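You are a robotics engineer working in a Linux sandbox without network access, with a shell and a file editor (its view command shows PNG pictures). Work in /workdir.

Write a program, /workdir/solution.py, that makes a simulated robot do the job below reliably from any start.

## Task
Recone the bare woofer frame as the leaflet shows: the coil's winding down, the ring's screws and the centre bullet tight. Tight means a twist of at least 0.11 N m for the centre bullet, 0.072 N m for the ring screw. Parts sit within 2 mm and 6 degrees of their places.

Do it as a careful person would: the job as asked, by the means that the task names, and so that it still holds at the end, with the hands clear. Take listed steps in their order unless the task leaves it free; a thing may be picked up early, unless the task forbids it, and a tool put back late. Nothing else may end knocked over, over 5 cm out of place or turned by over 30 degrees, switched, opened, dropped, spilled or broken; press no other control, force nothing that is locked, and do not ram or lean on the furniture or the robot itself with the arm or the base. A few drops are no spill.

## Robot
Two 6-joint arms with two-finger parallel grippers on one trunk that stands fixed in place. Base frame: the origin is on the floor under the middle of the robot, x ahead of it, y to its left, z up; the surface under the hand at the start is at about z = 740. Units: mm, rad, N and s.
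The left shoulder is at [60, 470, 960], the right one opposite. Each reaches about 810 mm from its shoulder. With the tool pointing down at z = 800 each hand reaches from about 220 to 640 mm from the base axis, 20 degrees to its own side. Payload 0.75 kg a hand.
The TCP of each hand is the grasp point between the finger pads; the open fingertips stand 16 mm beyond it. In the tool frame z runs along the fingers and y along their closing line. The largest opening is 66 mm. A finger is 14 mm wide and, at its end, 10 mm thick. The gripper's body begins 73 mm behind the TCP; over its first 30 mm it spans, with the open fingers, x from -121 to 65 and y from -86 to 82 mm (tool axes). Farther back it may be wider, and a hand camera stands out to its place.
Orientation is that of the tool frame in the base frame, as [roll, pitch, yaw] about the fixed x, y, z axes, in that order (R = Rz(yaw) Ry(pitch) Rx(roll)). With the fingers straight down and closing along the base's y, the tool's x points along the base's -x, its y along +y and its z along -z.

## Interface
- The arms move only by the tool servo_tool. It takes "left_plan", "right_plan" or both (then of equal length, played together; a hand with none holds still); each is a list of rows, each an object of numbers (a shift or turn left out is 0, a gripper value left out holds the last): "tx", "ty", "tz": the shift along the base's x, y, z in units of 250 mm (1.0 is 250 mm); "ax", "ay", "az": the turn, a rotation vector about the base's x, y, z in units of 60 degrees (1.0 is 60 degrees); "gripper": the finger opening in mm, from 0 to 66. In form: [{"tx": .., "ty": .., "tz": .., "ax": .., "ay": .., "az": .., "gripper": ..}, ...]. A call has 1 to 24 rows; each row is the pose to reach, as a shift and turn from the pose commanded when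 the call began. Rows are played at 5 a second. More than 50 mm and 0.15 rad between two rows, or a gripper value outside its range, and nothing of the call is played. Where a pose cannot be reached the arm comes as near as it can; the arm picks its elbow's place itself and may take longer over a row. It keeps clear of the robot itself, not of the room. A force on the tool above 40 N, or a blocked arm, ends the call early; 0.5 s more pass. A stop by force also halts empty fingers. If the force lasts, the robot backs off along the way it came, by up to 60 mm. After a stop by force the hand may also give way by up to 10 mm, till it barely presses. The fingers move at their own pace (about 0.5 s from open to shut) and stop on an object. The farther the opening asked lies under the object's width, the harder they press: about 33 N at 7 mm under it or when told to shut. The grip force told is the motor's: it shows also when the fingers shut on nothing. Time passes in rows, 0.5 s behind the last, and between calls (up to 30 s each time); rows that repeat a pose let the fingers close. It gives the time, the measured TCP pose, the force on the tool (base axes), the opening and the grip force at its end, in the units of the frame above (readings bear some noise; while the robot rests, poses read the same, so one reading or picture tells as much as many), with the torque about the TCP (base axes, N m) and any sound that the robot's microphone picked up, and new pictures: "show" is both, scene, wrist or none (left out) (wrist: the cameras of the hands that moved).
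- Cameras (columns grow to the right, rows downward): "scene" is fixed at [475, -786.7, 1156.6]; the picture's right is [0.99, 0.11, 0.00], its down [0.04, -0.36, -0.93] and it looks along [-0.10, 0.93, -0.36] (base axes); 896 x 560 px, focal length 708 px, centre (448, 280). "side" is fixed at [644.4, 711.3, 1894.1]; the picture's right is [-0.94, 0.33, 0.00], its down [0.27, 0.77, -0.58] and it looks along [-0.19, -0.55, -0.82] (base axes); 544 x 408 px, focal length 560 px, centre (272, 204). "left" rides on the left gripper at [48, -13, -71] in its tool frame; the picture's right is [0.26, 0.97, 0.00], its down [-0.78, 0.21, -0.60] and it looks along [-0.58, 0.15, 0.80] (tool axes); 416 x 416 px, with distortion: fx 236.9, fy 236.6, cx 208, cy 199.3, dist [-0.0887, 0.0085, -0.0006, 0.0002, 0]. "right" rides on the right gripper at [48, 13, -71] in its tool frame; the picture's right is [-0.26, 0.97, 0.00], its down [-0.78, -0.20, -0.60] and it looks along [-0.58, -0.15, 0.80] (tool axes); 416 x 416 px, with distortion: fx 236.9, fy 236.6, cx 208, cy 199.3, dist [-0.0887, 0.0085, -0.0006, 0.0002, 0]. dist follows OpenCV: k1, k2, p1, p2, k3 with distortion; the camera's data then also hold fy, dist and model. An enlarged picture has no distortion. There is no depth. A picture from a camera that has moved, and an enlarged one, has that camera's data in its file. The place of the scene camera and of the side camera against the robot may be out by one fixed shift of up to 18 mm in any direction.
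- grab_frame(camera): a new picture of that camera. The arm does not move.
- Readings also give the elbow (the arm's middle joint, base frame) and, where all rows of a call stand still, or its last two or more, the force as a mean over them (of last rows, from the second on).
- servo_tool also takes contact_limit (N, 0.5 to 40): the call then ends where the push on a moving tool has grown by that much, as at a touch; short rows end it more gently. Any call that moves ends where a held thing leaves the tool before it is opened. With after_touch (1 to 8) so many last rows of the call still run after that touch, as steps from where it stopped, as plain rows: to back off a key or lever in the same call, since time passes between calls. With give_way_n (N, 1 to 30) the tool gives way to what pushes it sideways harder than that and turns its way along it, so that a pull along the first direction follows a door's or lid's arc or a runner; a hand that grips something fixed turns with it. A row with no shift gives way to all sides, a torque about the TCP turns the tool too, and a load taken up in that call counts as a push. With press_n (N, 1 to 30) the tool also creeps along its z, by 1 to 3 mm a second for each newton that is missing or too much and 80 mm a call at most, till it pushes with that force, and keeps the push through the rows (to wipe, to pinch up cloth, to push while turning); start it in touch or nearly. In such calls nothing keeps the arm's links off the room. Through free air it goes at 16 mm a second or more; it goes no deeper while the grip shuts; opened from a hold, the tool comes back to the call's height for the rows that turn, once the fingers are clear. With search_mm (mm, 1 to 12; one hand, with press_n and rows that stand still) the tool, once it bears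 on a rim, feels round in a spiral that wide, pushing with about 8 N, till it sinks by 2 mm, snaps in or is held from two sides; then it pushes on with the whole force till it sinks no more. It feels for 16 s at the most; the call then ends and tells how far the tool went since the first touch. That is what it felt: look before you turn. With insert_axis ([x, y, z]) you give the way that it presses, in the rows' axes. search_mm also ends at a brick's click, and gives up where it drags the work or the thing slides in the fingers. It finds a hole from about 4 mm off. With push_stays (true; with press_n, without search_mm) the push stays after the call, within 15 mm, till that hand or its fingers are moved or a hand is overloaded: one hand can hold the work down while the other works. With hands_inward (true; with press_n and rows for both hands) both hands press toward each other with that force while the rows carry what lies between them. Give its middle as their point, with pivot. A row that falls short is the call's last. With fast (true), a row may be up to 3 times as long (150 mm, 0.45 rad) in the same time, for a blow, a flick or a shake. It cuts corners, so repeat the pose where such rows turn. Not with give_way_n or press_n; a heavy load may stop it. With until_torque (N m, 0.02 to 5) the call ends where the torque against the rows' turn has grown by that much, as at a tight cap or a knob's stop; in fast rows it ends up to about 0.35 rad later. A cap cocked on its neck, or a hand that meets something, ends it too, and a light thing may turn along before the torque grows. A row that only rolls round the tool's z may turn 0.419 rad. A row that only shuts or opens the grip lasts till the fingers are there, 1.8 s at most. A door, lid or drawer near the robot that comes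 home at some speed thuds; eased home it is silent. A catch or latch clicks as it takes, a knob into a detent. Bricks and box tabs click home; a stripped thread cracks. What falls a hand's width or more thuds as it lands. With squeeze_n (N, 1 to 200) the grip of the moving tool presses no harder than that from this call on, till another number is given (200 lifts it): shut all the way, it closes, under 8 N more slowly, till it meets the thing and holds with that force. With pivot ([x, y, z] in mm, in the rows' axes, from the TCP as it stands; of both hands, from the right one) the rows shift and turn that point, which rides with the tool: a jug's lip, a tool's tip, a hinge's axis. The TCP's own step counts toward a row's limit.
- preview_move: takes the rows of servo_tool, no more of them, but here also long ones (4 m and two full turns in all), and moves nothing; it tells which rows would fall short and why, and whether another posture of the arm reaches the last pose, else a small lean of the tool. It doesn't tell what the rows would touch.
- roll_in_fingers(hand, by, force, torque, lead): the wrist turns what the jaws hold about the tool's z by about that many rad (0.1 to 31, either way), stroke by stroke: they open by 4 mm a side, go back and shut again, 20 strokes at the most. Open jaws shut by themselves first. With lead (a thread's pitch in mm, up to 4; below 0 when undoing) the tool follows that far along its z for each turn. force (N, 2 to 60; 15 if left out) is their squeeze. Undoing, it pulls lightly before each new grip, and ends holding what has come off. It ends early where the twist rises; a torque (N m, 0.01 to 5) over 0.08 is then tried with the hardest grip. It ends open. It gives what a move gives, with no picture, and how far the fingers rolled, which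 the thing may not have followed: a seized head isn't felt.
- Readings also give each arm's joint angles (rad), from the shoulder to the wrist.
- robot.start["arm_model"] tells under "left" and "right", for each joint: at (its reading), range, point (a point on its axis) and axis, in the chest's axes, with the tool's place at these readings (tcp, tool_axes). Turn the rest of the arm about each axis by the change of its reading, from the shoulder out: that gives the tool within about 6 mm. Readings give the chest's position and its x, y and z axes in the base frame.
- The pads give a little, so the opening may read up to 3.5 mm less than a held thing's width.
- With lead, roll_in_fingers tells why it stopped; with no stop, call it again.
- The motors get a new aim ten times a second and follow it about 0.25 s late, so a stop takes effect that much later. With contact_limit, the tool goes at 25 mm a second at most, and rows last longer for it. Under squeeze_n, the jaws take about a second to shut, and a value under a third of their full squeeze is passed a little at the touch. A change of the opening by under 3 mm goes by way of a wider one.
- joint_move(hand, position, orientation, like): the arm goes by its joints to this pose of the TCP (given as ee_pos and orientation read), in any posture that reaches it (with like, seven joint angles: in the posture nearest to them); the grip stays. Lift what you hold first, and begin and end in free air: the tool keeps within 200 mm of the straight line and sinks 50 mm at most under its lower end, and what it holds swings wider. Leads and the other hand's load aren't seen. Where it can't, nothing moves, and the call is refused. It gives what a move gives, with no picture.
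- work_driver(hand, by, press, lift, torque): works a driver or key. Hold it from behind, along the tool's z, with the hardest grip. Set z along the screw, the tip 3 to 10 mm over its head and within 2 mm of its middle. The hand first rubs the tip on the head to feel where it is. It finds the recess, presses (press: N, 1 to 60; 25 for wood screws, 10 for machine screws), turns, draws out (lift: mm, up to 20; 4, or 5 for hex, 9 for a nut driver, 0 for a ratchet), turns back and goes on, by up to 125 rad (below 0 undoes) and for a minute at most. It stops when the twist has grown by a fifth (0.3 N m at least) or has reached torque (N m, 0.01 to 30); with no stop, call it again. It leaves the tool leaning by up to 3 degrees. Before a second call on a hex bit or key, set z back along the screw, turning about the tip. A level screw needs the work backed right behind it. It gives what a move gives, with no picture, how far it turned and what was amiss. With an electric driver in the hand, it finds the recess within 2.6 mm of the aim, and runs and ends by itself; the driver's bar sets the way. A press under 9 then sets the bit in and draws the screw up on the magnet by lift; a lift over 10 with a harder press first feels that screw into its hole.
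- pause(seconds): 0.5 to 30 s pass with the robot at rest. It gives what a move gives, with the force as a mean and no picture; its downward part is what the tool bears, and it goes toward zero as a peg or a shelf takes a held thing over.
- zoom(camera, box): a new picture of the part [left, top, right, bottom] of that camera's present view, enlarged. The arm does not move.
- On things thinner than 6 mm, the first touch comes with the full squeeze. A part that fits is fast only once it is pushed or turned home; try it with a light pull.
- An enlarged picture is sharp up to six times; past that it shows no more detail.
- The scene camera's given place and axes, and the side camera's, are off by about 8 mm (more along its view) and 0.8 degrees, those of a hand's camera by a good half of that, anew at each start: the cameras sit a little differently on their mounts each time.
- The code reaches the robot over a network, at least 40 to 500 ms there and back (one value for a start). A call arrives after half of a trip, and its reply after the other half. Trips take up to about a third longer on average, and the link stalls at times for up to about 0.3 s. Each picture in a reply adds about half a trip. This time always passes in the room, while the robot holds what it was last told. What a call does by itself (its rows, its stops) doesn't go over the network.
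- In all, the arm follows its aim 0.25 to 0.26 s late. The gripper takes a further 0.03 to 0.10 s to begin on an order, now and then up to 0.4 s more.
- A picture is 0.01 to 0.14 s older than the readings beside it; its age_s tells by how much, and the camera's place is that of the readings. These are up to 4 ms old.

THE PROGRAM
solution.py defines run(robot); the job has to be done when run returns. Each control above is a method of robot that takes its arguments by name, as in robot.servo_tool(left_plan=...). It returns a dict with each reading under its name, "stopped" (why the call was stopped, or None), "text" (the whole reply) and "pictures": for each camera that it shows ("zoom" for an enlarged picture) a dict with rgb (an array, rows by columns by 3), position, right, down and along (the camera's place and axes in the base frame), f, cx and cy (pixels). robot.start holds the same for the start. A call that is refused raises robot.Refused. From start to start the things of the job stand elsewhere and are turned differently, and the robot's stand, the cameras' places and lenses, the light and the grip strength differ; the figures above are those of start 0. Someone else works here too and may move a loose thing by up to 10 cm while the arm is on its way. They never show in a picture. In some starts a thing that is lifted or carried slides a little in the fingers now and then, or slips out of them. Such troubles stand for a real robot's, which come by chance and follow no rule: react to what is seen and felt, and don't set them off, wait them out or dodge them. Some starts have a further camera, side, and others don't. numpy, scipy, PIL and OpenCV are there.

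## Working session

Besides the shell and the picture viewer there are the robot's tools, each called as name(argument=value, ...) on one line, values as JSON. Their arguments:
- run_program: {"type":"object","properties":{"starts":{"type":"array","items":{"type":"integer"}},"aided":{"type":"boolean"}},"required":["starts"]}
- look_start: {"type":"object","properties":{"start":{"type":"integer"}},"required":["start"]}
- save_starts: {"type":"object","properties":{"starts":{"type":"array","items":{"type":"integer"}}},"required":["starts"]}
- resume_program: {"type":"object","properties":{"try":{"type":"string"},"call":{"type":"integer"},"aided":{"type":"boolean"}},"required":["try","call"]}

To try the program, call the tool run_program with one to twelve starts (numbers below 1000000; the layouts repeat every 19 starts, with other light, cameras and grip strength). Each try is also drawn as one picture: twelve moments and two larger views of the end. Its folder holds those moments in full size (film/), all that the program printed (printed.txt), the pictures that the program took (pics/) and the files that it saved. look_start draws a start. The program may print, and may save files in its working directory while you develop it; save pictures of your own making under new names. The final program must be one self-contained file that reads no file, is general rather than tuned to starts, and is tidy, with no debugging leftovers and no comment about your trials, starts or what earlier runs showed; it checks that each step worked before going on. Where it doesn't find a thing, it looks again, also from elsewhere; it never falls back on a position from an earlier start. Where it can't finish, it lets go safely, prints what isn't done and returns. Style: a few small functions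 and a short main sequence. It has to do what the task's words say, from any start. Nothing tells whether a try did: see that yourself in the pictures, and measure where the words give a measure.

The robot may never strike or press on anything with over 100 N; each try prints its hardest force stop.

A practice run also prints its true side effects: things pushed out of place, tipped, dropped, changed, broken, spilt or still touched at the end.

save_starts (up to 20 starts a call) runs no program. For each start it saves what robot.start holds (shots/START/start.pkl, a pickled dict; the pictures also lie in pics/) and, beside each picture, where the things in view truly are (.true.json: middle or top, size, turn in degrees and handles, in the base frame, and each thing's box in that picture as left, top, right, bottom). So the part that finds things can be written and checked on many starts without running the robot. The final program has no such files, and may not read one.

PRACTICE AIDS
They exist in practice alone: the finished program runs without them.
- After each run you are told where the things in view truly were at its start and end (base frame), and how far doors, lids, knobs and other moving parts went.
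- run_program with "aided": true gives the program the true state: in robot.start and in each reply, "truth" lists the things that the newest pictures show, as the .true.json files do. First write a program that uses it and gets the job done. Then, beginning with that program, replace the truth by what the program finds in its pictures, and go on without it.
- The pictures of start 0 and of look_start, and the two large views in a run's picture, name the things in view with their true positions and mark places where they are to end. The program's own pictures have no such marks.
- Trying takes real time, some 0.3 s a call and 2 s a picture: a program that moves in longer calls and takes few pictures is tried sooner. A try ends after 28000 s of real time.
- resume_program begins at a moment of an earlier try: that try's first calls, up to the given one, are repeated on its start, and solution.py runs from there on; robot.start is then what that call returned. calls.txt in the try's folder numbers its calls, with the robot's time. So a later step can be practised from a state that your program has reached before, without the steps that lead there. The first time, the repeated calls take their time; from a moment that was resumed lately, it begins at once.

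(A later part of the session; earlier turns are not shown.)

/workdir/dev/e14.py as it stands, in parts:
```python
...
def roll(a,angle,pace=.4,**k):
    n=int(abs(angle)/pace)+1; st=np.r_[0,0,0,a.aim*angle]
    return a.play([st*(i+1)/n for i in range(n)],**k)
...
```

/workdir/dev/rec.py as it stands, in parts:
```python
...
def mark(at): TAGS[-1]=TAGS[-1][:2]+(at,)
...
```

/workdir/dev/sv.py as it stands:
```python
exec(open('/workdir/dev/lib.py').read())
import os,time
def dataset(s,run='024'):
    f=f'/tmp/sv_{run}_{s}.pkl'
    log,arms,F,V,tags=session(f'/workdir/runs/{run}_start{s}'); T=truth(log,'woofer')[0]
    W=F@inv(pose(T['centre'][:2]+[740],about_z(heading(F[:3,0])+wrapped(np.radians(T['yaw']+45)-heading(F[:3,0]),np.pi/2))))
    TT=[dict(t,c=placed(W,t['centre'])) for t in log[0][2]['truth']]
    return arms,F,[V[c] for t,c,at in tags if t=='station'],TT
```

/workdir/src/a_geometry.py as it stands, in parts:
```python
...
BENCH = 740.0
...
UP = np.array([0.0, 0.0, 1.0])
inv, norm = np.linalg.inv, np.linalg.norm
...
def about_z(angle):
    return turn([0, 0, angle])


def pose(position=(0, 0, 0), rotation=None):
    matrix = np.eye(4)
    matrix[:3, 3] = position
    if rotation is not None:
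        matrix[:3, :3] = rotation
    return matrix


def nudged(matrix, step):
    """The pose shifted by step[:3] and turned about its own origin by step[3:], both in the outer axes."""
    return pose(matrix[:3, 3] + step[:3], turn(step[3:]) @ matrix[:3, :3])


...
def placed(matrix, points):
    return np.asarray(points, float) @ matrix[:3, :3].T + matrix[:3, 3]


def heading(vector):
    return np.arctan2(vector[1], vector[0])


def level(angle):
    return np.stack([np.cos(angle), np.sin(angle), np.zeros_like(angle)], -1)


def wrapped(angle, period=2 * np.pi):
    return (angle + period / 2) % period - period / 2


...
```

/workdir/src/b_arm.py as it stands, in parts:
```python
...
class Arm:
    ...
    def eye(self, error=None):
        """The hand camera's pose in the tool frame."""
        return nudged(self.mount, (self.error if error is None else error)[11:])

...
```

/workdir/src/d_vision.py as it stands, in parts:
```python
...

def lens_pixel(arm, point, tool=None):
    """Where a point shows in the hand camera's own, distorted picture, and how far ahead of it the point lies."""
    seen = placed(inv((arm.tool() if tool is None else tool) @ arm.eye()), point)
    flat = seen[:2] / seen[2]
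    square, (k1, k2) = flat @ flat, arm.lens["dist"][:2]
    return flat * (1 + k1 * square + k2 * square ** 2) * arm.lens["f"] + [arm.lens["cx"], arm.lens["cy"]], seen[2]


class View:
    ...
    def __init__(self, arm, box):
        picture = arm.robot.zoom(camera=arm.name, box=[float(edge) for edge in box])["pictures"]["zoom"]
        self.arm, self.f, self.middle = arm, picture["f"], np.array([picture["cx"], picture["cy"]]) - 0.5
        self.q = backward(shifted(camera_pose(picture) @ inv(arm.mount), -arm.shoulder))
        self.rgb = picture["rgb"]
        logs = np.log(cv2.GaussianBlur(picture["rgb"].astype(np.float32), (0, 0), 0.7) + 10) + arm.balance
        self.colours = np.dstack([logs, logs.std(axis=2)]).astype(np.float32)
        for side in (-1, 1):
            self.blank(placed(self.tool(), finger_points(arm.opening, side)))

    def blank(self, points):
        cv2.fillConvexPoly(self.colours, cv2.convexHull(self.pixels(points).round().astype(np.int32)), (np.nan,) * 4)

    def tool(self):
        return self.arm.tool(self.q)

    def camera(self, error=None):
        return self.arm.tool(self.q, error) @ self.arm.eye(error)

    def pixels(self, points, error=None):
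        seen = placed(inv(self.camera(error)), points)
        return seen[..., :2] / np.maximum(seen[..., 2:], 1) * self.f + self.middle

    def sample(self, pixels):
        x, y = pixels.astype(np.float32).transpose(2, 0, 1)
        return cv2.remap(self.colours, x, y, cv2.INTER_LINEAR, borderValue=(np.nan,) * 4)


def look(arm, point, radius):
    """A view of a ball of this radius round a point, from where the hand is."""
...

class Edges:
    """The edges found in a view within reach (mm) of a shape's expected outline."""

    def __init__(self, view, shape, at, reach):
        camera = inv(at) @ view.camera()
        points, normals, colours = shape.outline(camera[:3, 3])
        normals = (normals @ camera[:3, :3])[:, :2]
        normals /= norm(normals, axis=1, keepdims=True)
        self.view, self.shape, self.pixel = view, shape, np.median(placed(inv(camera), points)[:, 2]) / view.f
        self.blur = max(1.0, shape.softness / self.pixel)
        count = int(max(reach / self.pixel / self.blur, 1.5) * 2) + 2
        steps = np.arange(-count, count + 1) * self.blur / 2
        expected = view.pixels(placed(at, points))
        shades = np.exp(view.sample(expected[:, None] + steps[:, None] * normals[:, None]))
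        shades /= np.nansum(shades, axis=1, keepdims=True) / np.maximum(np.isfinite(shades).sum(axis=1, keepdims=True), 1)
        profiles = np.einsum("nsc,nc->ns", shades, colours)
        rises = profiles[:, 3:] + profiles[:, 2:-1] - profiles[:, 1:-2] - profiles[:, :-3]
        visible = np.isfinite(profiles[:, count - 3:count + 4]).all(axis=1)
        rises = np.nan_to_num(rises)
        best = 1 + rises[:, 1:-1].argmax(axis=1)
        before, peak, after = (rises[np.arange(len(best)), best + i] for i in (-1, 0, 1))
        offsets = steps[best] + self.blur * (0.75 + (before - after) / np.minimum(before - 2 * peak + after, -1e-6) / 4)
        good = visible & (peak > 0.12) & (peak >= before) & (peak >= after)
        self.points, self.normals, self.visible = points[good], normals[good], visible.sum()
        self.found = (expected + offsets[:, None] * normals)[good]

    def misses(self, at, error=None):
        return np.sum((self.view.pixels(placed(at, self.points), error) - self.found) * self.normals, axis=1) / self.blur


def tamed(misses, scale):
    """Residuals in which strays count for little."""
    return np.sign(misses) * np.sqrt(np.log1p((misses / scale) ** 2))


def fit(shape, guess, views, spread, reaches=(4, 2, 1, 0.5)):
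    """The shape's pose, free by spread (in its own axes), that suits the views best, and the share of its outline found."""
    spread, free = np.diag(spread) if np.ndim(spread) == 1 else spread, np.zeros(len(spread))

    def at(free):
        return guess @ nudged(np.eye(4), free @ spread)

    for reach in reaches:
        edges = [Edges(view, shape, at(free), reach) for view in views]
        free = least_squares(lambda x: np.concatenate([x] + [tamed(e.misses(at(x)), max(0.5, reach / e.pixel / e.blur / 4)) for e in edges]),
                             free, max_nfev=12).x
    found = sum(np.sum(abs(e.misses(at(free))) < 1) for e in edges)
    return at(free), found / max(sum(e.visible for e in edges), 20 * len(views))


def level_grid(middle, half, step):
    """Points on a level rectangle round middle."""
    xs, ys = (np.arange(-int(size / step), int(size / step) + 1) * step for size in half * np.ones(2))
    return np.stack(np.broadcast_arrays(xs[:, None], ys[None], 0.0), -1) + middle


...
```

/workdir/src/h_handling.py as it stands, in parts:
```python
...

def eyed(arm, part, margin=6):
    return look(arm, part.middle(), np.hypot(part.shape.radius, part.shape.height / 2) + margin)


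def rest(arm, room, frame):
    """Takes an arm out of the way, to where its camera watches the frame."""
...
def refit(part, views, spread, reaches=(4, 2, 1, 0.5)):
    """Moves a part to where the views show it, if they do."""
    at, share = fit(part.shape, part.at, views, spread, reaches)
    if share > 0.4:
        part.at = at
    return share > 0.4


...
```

View /workdir/v/a.png

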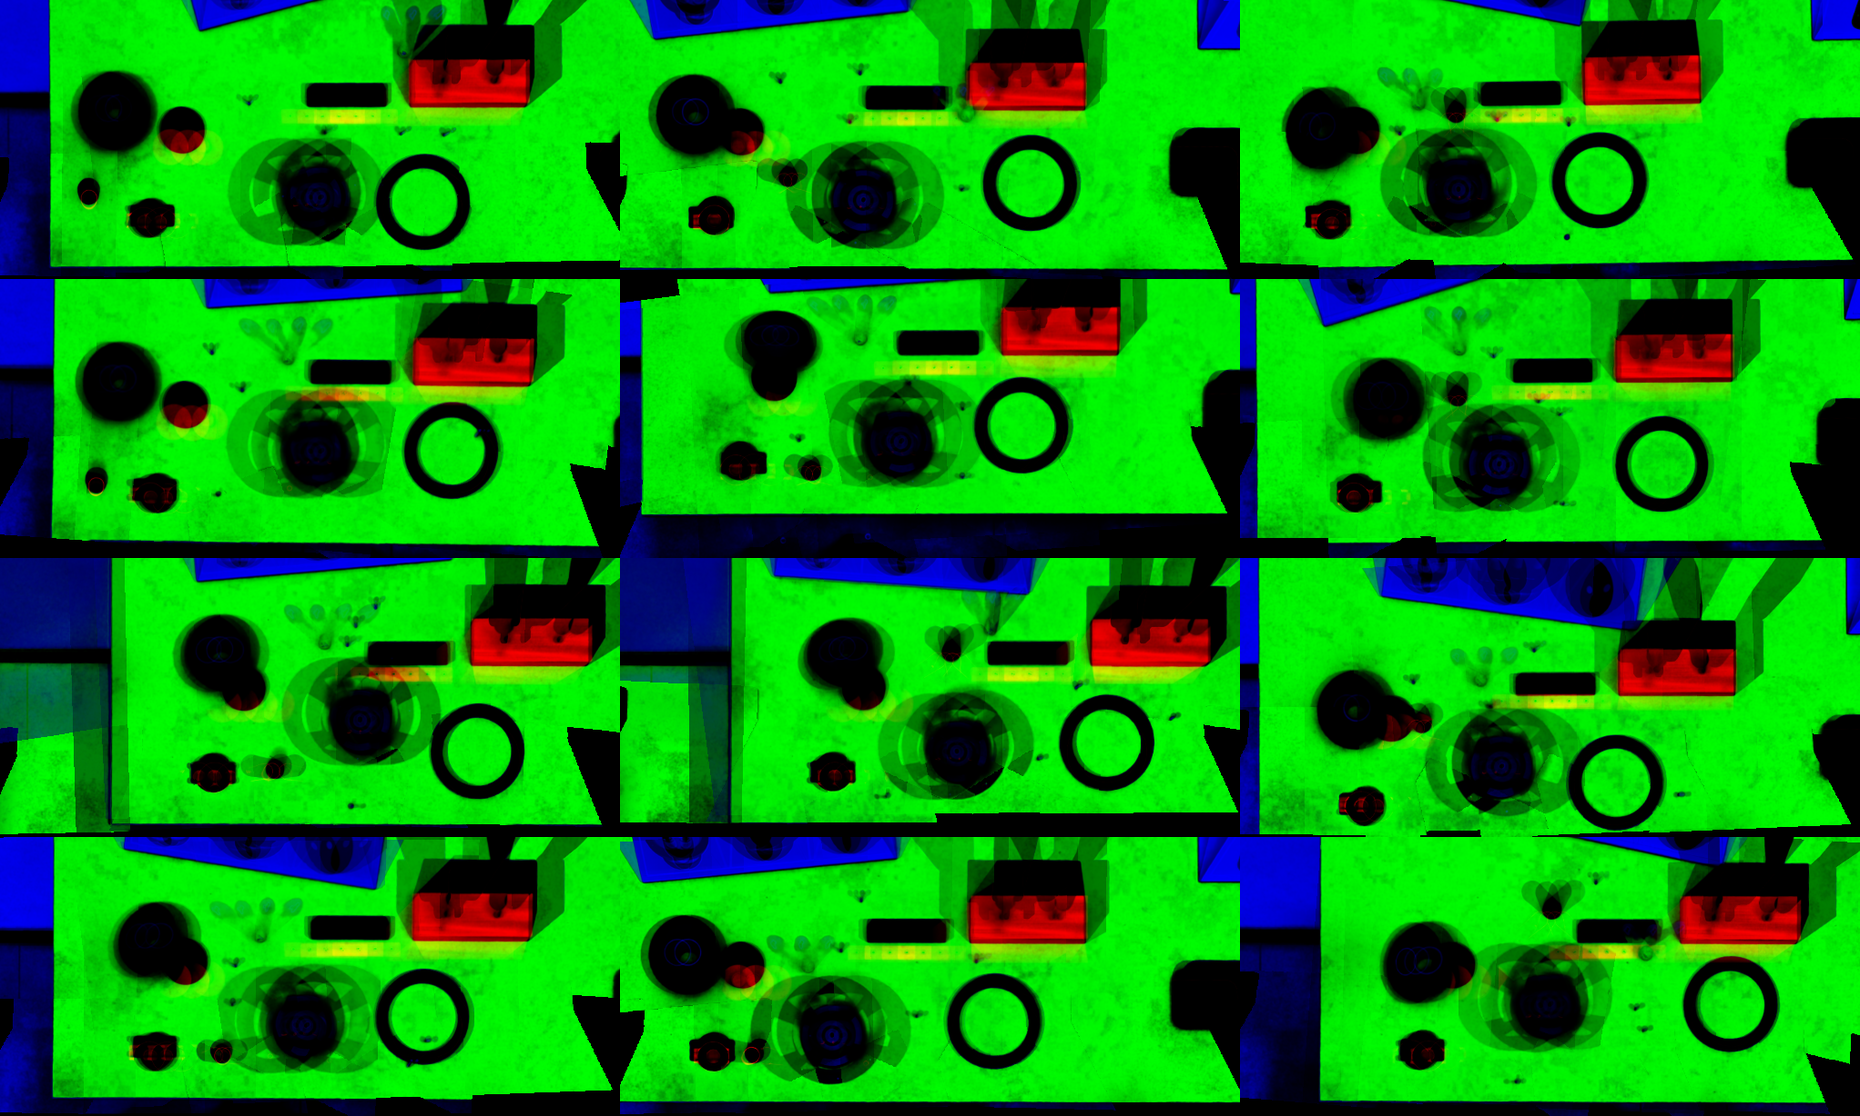

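```bash
cd /workdir && cp -r src /tmp/src_old && rm src/e_calibrate.py src/f_planning.py src/g_survey.py src/h_handling.py && cat > src/c_parts.py <<'E'


# ---------------------------------------------------------------- the parts

# Edge colours are mixes of red, green, blue and saturation that rise where an outline is crossed outward.
BRIGHTER = np.array([1, 1, 1, 0]) / 3
GREENER = np.array([-1, 1, 0, 0.0])
BLUER = np.array([-0.5, -0.5, 1, 0])
RICHER = np.array([0, 0, 0, 3.0])
NEAR, FAR, ALL = 1, -1, 0

# Tones are greenness, blueness and brightness against the bench's: their middles and their spreads.
BENCH_LOGS = np.array([-0.07, 0.09, -0.02])
BARE = (0, 0, 0), (0.07, 0.07, 0.7)
BLACK = (-0.16, 0.07, -0.85), (0.12, 0.12, 0.5)
RED = (-1.07, -0.5, -0.3), (0.35, 0.3, 1)
YELLOW = (-0.38, -0.97, -0.5), (0.2, 0.3, 1)
AMBER = (-0.47, -0.68, -0.5), (0.15, 0.22, 0.8)
WOOD = (-0.39, -0.45, -0.05), (0.12, 0.15, 0.5)
STEEL = (-0.14, 0.05, 0), (0.08, 0.07, 0.7)
PAPER = (-0.17, 0, 0.25), (0.08, 0.1, 0.4)


@dataclass(eq=False)
class Shape:
    """A turned part, with its origin under its middle. Heights in the woofer count from the frame's foot."""
    name: str
    radius: float
    height: float
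    mark: tuple  # its tone, and the height and the two radii at which that shows from above
    circles: list  # edges: radius, z, side that shows, colour, and a middle if off the axis
    walls: list = ()  # silhouettes: (radius, z) at both ends, colour
    holes: tuple = ()  # how many there are on the hole circle, their height and the colour that stands out there
    softness: float = 0.15  # how blurred its edges are
    stands: float = 0  # how high over the bench it waits
    leans: float = 0  # and how far from level
    grip_height: float = 0  # where the fingers end on it
    width: float = 0  # how wide it is there
    entry: float = 0  # the height of its bottom where it first meets the woofer
    seat: float = 0  # where it comes to rest
    home: float = 0  # and, if it has a thread, where it is tight
    torque: float = 0  # the twist to give it there

    def hull(self):
        rim = self.radius * level(np.linspace(0, 2 * np.pi, 16, endpoint=False))
        return np.vstack([rim, rim + self.height * UP])

    def outline(self, eye):
        """Points on the edges seen from eye, the outward normals of the planes of sight there, and their colours."""
        points, normals, colours = [], [], []
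        for radius, z, side, colour, *middle in self.circles:
            outward = level(np.linspace(0, 2 * np.pi, int(16 + 2 * radius), endpoint=False))
            spots = radius * outward + z * UP + sum(middle)
            across = np.cross(np.cross(UP, outward), eye - spots) * np.sign(eye[2] - z)
            seen = side * np.sum(outward * (eye - spots), axis=1) * (eye[2] - z) >= 0
            points += [spots[seen]]
            normals += [across[seen]]
            colours += [colour] * seen.sum()
        for (r0, z0), (r1, z1), colour in self.walls:
            slope = (r0 - r1) / (z1 - z0)
            cosine = (r0 - slope * (eye[2] - z0)) / norm(eye[:2])
            for angle in heading(eye) + np.arccos(cosine) * np.array([-1, 1]) if abs(cosine) < 1 else ():
                points += [np.linspace(r0 * level(angle) + z0 * UP, r1 * level(angle) + z1 * UP, 8)]
                normals += [np.tile(level(angle) + slope * UP, (8, 1))]
                colours += [colour] * 8
        return np.vstack(points), np.vstack(normals), np.array(colours)


HOLE_CIRCLE = 68.0
HOLES = HOLE_CIRCLE * level(np.pi / 4 * np.arange(8))
INSERTS = HOLES[::2]
FRAME = Shape("frame", 75, 72, (BLACK, 65, 63, 74),
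              [(74.7, 65, FAR, BRIGHTER), (74.7, 54, NEAR, BRIGHTER)]
              + [(4.66, 65, ALL, -BRIGHTER, spot) for spot in INSERTS] + [(3.26, 65, ALL, BRIGHTER, spot) for spot in INSERTS],
              holes=(4, 65, -BLUER))
COIL = Shape("coil", 14.5, 40, (AMBER, 32, 0, 14),
             [(14.3, 40, FAR, BLUER), (12.4, 40, ALL, BRIGHTER), (14.3, 1, NEAR, GREENER)], [((14.3, 2), (14.3, 38), GREENER)],
             grip_height=27, width=28.6, entry=26, seat=12)
SPIDER = Shape("spider", 29, 8, (YELLOW, 4, 16, 28),
               [(28.6, 2, FAR, BLUER), (28.7, 0.3, NEAR, BLUER), (18.5, 8, ALL, -BRIGHTER), (15, 8, ALL, BRIGHTER)],
               stands=10, grip_height=3.3, width=37, entry=52, seat=34)
CONE = Shape("cone", 61.5, 28, (BLACK, 20, 28, 60),
             [(61.2, 22, FAR, BRIGHTER), (61.2, 19.5, NEAR, BRIGHTER), (21, 28, ALL, -BRIGHTER), (18.5, 28, ALL, BRIGHTER)],
             stands=4, leans=0.2, grip_height=17, width=42, entry=52, seat=42)
RING = Shape("ring", 75, 8, (RED, 6, 60, 74),
             [(74.8, 7.6, FAR, GREENER), (74.8, 0, NEAR, GREENER), (58.6, 7.6, NEAR, -GREENER), (58.6, 0, FAR, -GREENER)]
             + [(3.3, 7.6, NEAR, BRIGHTER, spot) for spot in HOLES],
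             holes=(8, 7.6, -BRIGHTER), grip_height=2.5, width=16.2, entry=72, seat=65)
RINGED_FRAME = Shape("frame", 75, 78, (RED, 72, 60, 74), [(radius, z + 65, *rest) for radius, z, *rest in RING.circles],
                     holes=(8, 72.6, GREENER))
SCREW = Shape("screw", 4.4, 18, (STEEL, 15, 0, 4.5),
              [(4.1, 17.3, FAR, RICHER), (2.2, 0.3, NEAR, RICHER)], [((2.3, 0.5), (2.3, 8), RICHER)],
              softness=0.35, grip_height=13, width=8.6, entry=73, seat=64, home=59, torque=0.1)
BULLET = Shape("bullet", 11.5, 74, (STEEL, 64, 0, 10), [(7, 70.5, FAR, RICHER)],
               [((11.5, 58), (9.5, 66), RICHER), ((9.5, 66), (7, 70.5), RICHER), ((11.5, 12), (11.5, 56), BRIGHTER)],
               softness=0.6, grip_height=48, width=23, entry=52, seat=33, home=26, torque=0.15)


class Part:
    """A thing of the job, where it was last seen."""

    def __init__(self, shape, at):
        self.shape, self.at = shape, at

    def middle(self):
        return placed(self.at, self.shape.height / 2 * UP)

    def hull(self):
        return placed(self.at, self.shape.hull())

    def post(self):
        """The upright cylinder (x, y, radius, top) that holds it."""
        return (*self.middle()[:2], norm((self.hull() - self.middle())[:, :2], axis=1).max(), self.hull()[:, 2].max())

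    def like_poses(self):
        """Its pose, turned about its axis in the ways that make no difference."""
        count = self.shape.holes[0] if self.shape.holes else 24 if self.at[2, 2] > 0.9 else 2
        return [self.at @ pose(rotation=about_z(2 * np.pi * i / count)) for i in range(count)]
E
python3 - <<'E'
s=open('/workdir/src/d_vision.py').read()
s=s[:s.index('def level_grid')]
s=s.replace('''    def tool(self):
        return self.arm.tool(self.q)

''','').replace('placed(self.tool(), finger','placed(arm.tool(self.q), finger')
s=s.replace('''        for side in (-1, 1):
            self.blank(''','''        green = logs[(abs(logs @ GREENER[:3] - 0.2) < 0.14) & (logs @ BLUER[:3] > -0.2)]
        self.bench = np.median(green, axis=0) if len(green) else np.full(3, np.nan)
        for side in (-1, 1):
            self.blank(''')
s=s.replace('def lens_pixel(arm, point, tool=None):','def lens_pixel(arm, point):').replace('(arm.tool() if tool is None else tool) @ arm.eye()','arm.tool() @ arm.eye()')
s=s.replace("self.view, self.shape, self.pixel = view, shape, np.median","self.view, self.pixel = view, np.median")
s=s.replace('''class Edges:''','''def eyed(arm, part, margin=6):
    return look(arm, part.middle(), np.hypot(part.shape.radius, part.shape.height / 2) + margin)


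class Edges:''')
a=s.index('def fit(')
s=s[:a]+'''def refit(part, views, spread, reaches=(4, 2, 1, 0.5), least=0.4):
    """Moves a part, free by spread in its own axes, to suit the views; returns the share of its outline found, or 0."""
    spread, free = np.diag(spread) if np.ndim(spread) == 1 else spread, np.zeros(len(spread))

    def at(free):
        return part.at @ nudged(np.eye(4), free @ spread)

    def misses(free):
        return np.concatenate([free] + [tamed(e.misses(at(free)), max(0.5, reach / e.pixel / e.blur / 4)) for e in edges])

    for reach in reaches:
        edges = [Edges(view, part.shape, at(free), reach) for view in views]
        free = least_squares(misses, free, max_nfev=12).x
    share = sum(np.sum(abs(e.misses(at(free))) < 1) for e in edges) / max(sum(e.visible for e in edges), 30)
    if share < least:
        return 0.0
    part.at = at(free)
    return share
'''
open('/workdir/src/d_vision.py','w').write(s)
E
cat > src/e_finding.py <<'E'


# ---------------------------------------------------------------- finding

CELL = 1.5
PLAN = np.stack(np.meshgrid(np.arange(200, 700, CELL), np.arange(-560, 500, CELL), [0.0], indexing="ij"), -1)[:, :, 0]


def known_mean(layers):
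    count = np.isfinite(layers).sum(axis=0)
    return np.where(count, np.nansum(layers, axis=0) / np.maximum(count, 1), np.nan)


def tone_plan(views, tone, height):
    """How well a plan of the bench, drawn at this height over it, shows a tone in the mean of the views."""
    plans = []
    for view in views:
        tones = (view.colours[..., :3] - view.bench) @ np.array([GREENER, BLUER, BRIGHTER])[:, :3].T
        likeness = np.exp(-np.sum(((tones - tone[0]) / tone[1]) ** 2, axis=2)).astype(np.float32)
        axes = np.array([[0, CELL, 0], [CELL, 0, 0], PLAN[0, 0] + (BENCH + height) * UP - view.camera()[:3, 3]]).T
        lens = np.array([[view.f, 0, view.middle[0]], [0, view.f, view.middle[1]], [0, 0, 1]])
        plans.append(cv2.warpPerspective(likeness, lens @ view.camera()[:3, :3].T @ axes, PLAN.shape[1::-1],
                                         flags=cv2.INTER_LINEAR | cv2.WARP_INVERSE_MAP, borderValue=np.nan))
    return known_mean(plans)


def ring_mean(plan, inner, outer):
    """The mean of a plan on a ring round each point, where enough of it is seen."""
    line = np.arange(-int(outer / CELL), int(outer / CELL) + 1) * CELL
    radii = np.hypot(line[:, None], line[None])
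    kernel = ((radii >= inner) & (radii <= outer)).astype(np.float32)
    seen, total = (cv2.filter2D(layer.astype(np.float32), -1, kernel, borderType=cv2.BORDER_CONSTANT)
                   for layer in (np.isfinite(plan), np.nan_to_num(plan)))
    return np.where(seen > 0.35 * kernel.sum(), total / np.maximum(seen, 1), np.nan)


def spots(views, shape, height):
    """Places on the bare bench where the shape's mark shows at this height, the likeliest first."""
    tone, _, inner, outer = shape.mark
    plan = tone_plan(views, tone, height)
    score = ring_mean(plan, inner, outer) - 1.5 * np.nan_to_num(ring_mean(plan, outer + 4, outer + 10))
    score = np.nan_to_num(score) * (ring_mean(tone_plan(views, BARE, height), outer + 4, outer + 25) > 0.25)
    while score.max() > 0.14:
        spot = PLAN.reshape(-1, 3)[score.argmax()]
        yield spot
        score[norm(PLAN - spot, axis=2) < outer + 10] = 0


def hole_angle(part, views):
    """How far the part's holes are turned from where its pose has them."""
    count, z, colour = part.shape.holes
    angles = np.radians(np.arange(360))
    points = placed(part.at, (HOLE_CIRCLE + np.arange(-4, 5))[:, None, None] * level(angles) + z * UP)
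    shades = np.vstack([view.sample(view.pixels(points)) @ colour for view in views])
    folded = np.nan_to_num(known_mean((shades - np.nanmedian(shades)).reshape(-1, 360 // count)))
    return wrapped(angles[np.argmax(sum(np.roll(folded, shift) for shift in range(-3, 4)))], 2 * np.pi / count)


def settle(part, views, loose=0.0):
    """Fits a part that is only roughly placed; loose frees its height and tilt. Returns the share of its outline found."""
    leans = part.shape.leans + loose
    spread = [4, 4, 30 * leans, leans, leans, 0]
    refit(part, views, spread, (10, 6, 4, 2), least=0.1)
    if part.shape.holes and any(np.isfinite(view.sample(view.pixels(part.hull())[None])).any() for view in views):
        part.at, spread[5] = part.at @ pose(rotation=about_z(hole_angle(part, views))), 0.03
    return refit(part, views, spread, (3, 2, 1, 0.5))


def find(shape, views, count=1, yaw=0.0, loose=0.0):
    """Up to count parts of this shape. Those of steel are too faint to fit from afar."""
    parts = []
    for spot, _ in zip(spots(views, shape, shape.stands + shape.mark[1]), range(count + 3)):
        part = Part(shape, pose(spot + (BENCH + shape.stands) * UP, about_z(yaw)))
        if len(parts) < count and (shape.mark[0] is STEEL or settle(part, views, loose)):
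            parts.append(part)
    return parts


def find_drivers(views):
    """The screwdrivers and the wooden block they stand in, as upright cylinders."""
    wood = np.nan_to_num(tone_plan(views, WOOD, 58))
    score = cv2.blur(wood, (131, 53)) - cv2.blur(wood, (161, 83))
    row, column = np.unravel_index(score.argmax(), score.shape)
    if score.max() < 0.1:
        return []
    across = np.pad(wood[row:row + 50, max(column - 60, 0):column + 60].mean(axis=1), (0, 3))
    x, y, _ = PLAN[row, column] + [CELL * np.argmax(across[:-3] - across[3:]) - 32, 0, 0]
    return [(x, y + 44, 32, 967), (x, y - 43, 20, 938)] + [(x, y + along, 38, 798) for along in np.linspace(-70, 70, 5)]


def find_leaflet(views):
    """The foot of the leaning leaflet, as x over y."""
    paper = cv2.blur(np.nan_to_num(tone_plan(views, PAPER, 0)), (25, 5)) * (PLAN[..., 0] > 570) > 0.45
    foot = np.where(paper.any(axis=0), PLAN[paper.argmax(axis=0), 0, 0], 900.0)
    return PLAN[0, :, 1], cv2.erode(foot[None], np.ones((1, 33), np.uint8))[0]
E
cat > dev/q24.py <<'E'
exec(open('/workdir/dev/sv.py').read())
NM={FRAME:'woofer',CONE:'cone',SPIDER:'spider',RING:'clamp',COIL:'coil',BULLET:'bullet',SCREW:'ring screw'}
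for s in sys.argv[1:]:
    arms,F,views,TT=dataset(s); t0=time.time(); o=s
    d=[t for t in TT if t['name'].startswith('electric')][0]['c']; D=find_drivers(views); o+=f' drv {(D[0][:2]-d[:2]).round()}'; y,x=find_leaflet(views); k=(x<900)&(abs(y)<380); o+=f' leaf {x[k].min():.0f} y {y[k].min():.0f} {y[k].max():.0f}' if k.any() else ''
    for sh in NM:
        tr=[t for t in TT if NM[sh] in t['name']]; P=find(sh,views,len(tr)+(sh is SCREW)); o+=f' | {sh.name}'
        for p in P:
            t=min(tr,key=lambda t:norm(t['c']-p.middle())); o+=f' {norm(t["c"]-p.middle()):.1f}'
            if sh is CONE: o+=f' t{np.degrees(np.arccos(min(1,p.at[2,2]))):.0f}/{t["tilt"]}'
            if sh.holes: o+=f' y{wrapped(np.degrees(heading(p.at[:3,0]))-t["yaw"]-45*(sh is FRAME),360/sh.holes[0]):.1f}'
            if sh not in(RING,SCREW):
                for v in views: v.blank(p.hull())
    print(o,round(time.time()-t0,1))
E
(python3 dev/q24.py 0 1 2 3 4 5 > /tmp/a.txt 2>&1 &  python3 dev/q24.py 6 8 11 14 15 17 > /tmp/b.txt 2>&1; wait); cat /tmp/a.txt /tmp/b.txt
```

```text
0 drv [11. -5.] leaf 646 y -89 196 | frame 0.5 y0.2 | cone 3.4 t1/0 | spider 1.7 | ring 1.3 y-0.3 | coil 2.9 | bullet 4.0 | screw 2.0 2.5 1.9 2.5 319.5 14.3
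1 drv [ 8. -0.] leaf 629 y -18 379 | frame 0.4 y0.0 | cone 1.2 t1/0 | spider 0.3 | ring 1.7 y-0.1 | coil 1.2 | bullet 1.7 | screw 1.4 1.5 0.3 0.7 278.1 14.9
2 drv [13.  1.] leaf 654 y -108 196 | frame 0.2 y0.6 | cone 1.3 t13/13 | spider 0.9 | ring 1.0 y0.8 | coil | bullet 1.2 | screw 0.3 1.1 0.7 0.1 233.0 15.6
3 drv [11.  1.] leaf 570 y -314 379 | frame 0.3 y-0.2 | cone 1.2 t1/0 | spider 0.3 | ring 1.3 y-1.1 | coil 0.4 | bullet 2.8 | screw 0.9 0.5 1.0 2.2 118.7 16.8
4 drv [12.  4.] leaf 671 y -160 277 | frame 0.5 y-0.4 | cone 3.3 t16/16 | spider 3.1 | ring 0.7 y-0.5 | coil | bullet 1.3 | screw 1.6 2.0 1.5 0.4 15.4
5 drv [11.  3.] leaf 618 y 44 379 | frame 0.5 y0.3 | cone 1.0 t1/0 | spider 0.6 | ring 0.7 y0.7 | coil | bullet 2.8 | screw 0.2 1.3 0.8 0.8 489.3 15.1
6 drv [12. -0.] leaf 570 y -290 379 | frame 0.1 y-0.2 | cone 0.9 t4/4 | spider 0.4 | ring 1.3 y0.1 | coil | bullet 2.6 | screw 0.9 2.4 1.3 1.3 262.2 12.1
8 drv [ 8. -2.] leaf 570 y -230 379 | frame 0.6 y-0.3 | cone 0.5 t12/13 | spider 0.8 | ring 0.6 y-0.1 | coil | bullet 0.2 | screw 1.0 0.5 1.3 1.3 15.5
11 drv [10.  1.] leaf 578 y -218 280 | frame 0.5 y-0.1 | cone 1.5 t4/4 | spider 0.4 | ring 0.5 y-0.2 | coil | bullet 2.3 | screw 0.8 1.7 1.7 0.9 432.8 13.1
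14 drv [ 9. -1.] leaf 570 y -174 379 | frame 0.8 y-0.1 | cone 1.2 t12/13 | spider 0.9 | ring 1.5 y-0.7 | coil 0.1 | bullet 1.5 | screw 2.7 1.3 1.9 0.4 289.1 16.1
15 drv [10. -0.] leaf 620 y -2 379 | frame 0.2 y0.1 | cone 1.3 t1/0 | spider 0.8 | ring 0.9 y-0.1 | coil | bullet 1.9 | screw 1.0 0.5 0.8 0.8 378.8 11.9
17 drv [12.  0.] leaf 570 y -356 379 | frame 0.6 y-0.6 | cone 1.6 t14/14 | spider 2.2 | ring 2.4 y0.2 | coil | bullet 1.4 | screw 1.8 2.3 1.5 1.5 159.5 12.3
```

```bash
cd /workdir; ls; ls src dev /tmp/src_old; wc -l src/* /tmp/src_old/*
```

```text
__pycache__
build.sh
dev
mont.py
pics
runs
shots
solution.py
src
start0
v
/tmp/src_old:
a_geometry.py
b_arm.py
c_parts.py
d_vision.py
e_calibrate.py
f_planning.py
g_survey.py
h_handling.py

dev:
aid.py
base.py
cal.pkl
cal.py
cal2.py
cal3.py
e1.py
e10.py
e11.py
e12.py
e13.py
e14.py
e15.py
e2.py
e3.py
e4.py
e5.py
e6.py
e7.py
e8.py
e9.py
geo.py
h1.py
h2.py
kin.py
layouts.pkl
lib.py
load.py
p5.py
play.py
play2.py
play3.py
plot.py
q1.py
q10.py
q11.py
q12.py
q13.py
q14.py
q15.py
q16.py
q17.py
q18.py
q19.py
q2.py
q20.py
q21.py
q22.py
q23.py
q24.py
q3.py
q4.py
q5.py
q6.py
q7.py
q8.py
q9.py
rec.py
show.py
sv.py
t1.py
trace.py

src:
a_geometry.py
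b_arm.py
c_parts.py
d_vision.py
e_finding.py
   84 src/a_geometry.py
  159 src/b_arm.py
  118 src/c_parts.py
  115 src/d_vision.py
   95 src/e_finding.py
   84 /tmp/src_old/a_geometry.py
  159 /tmp/src_old/b_arm.py
   87 /tmp/src_old/c_parts.py
  136 /tmp/src_old/d_vision.py
   70 /tmp/src_old/e_calibrate.py
  120 /tmp/src_old/f_planning.py
   35 /tmp/src_old/g_survey.py
   72 /tmp/src_old/h_handling.py
 1334 total
```

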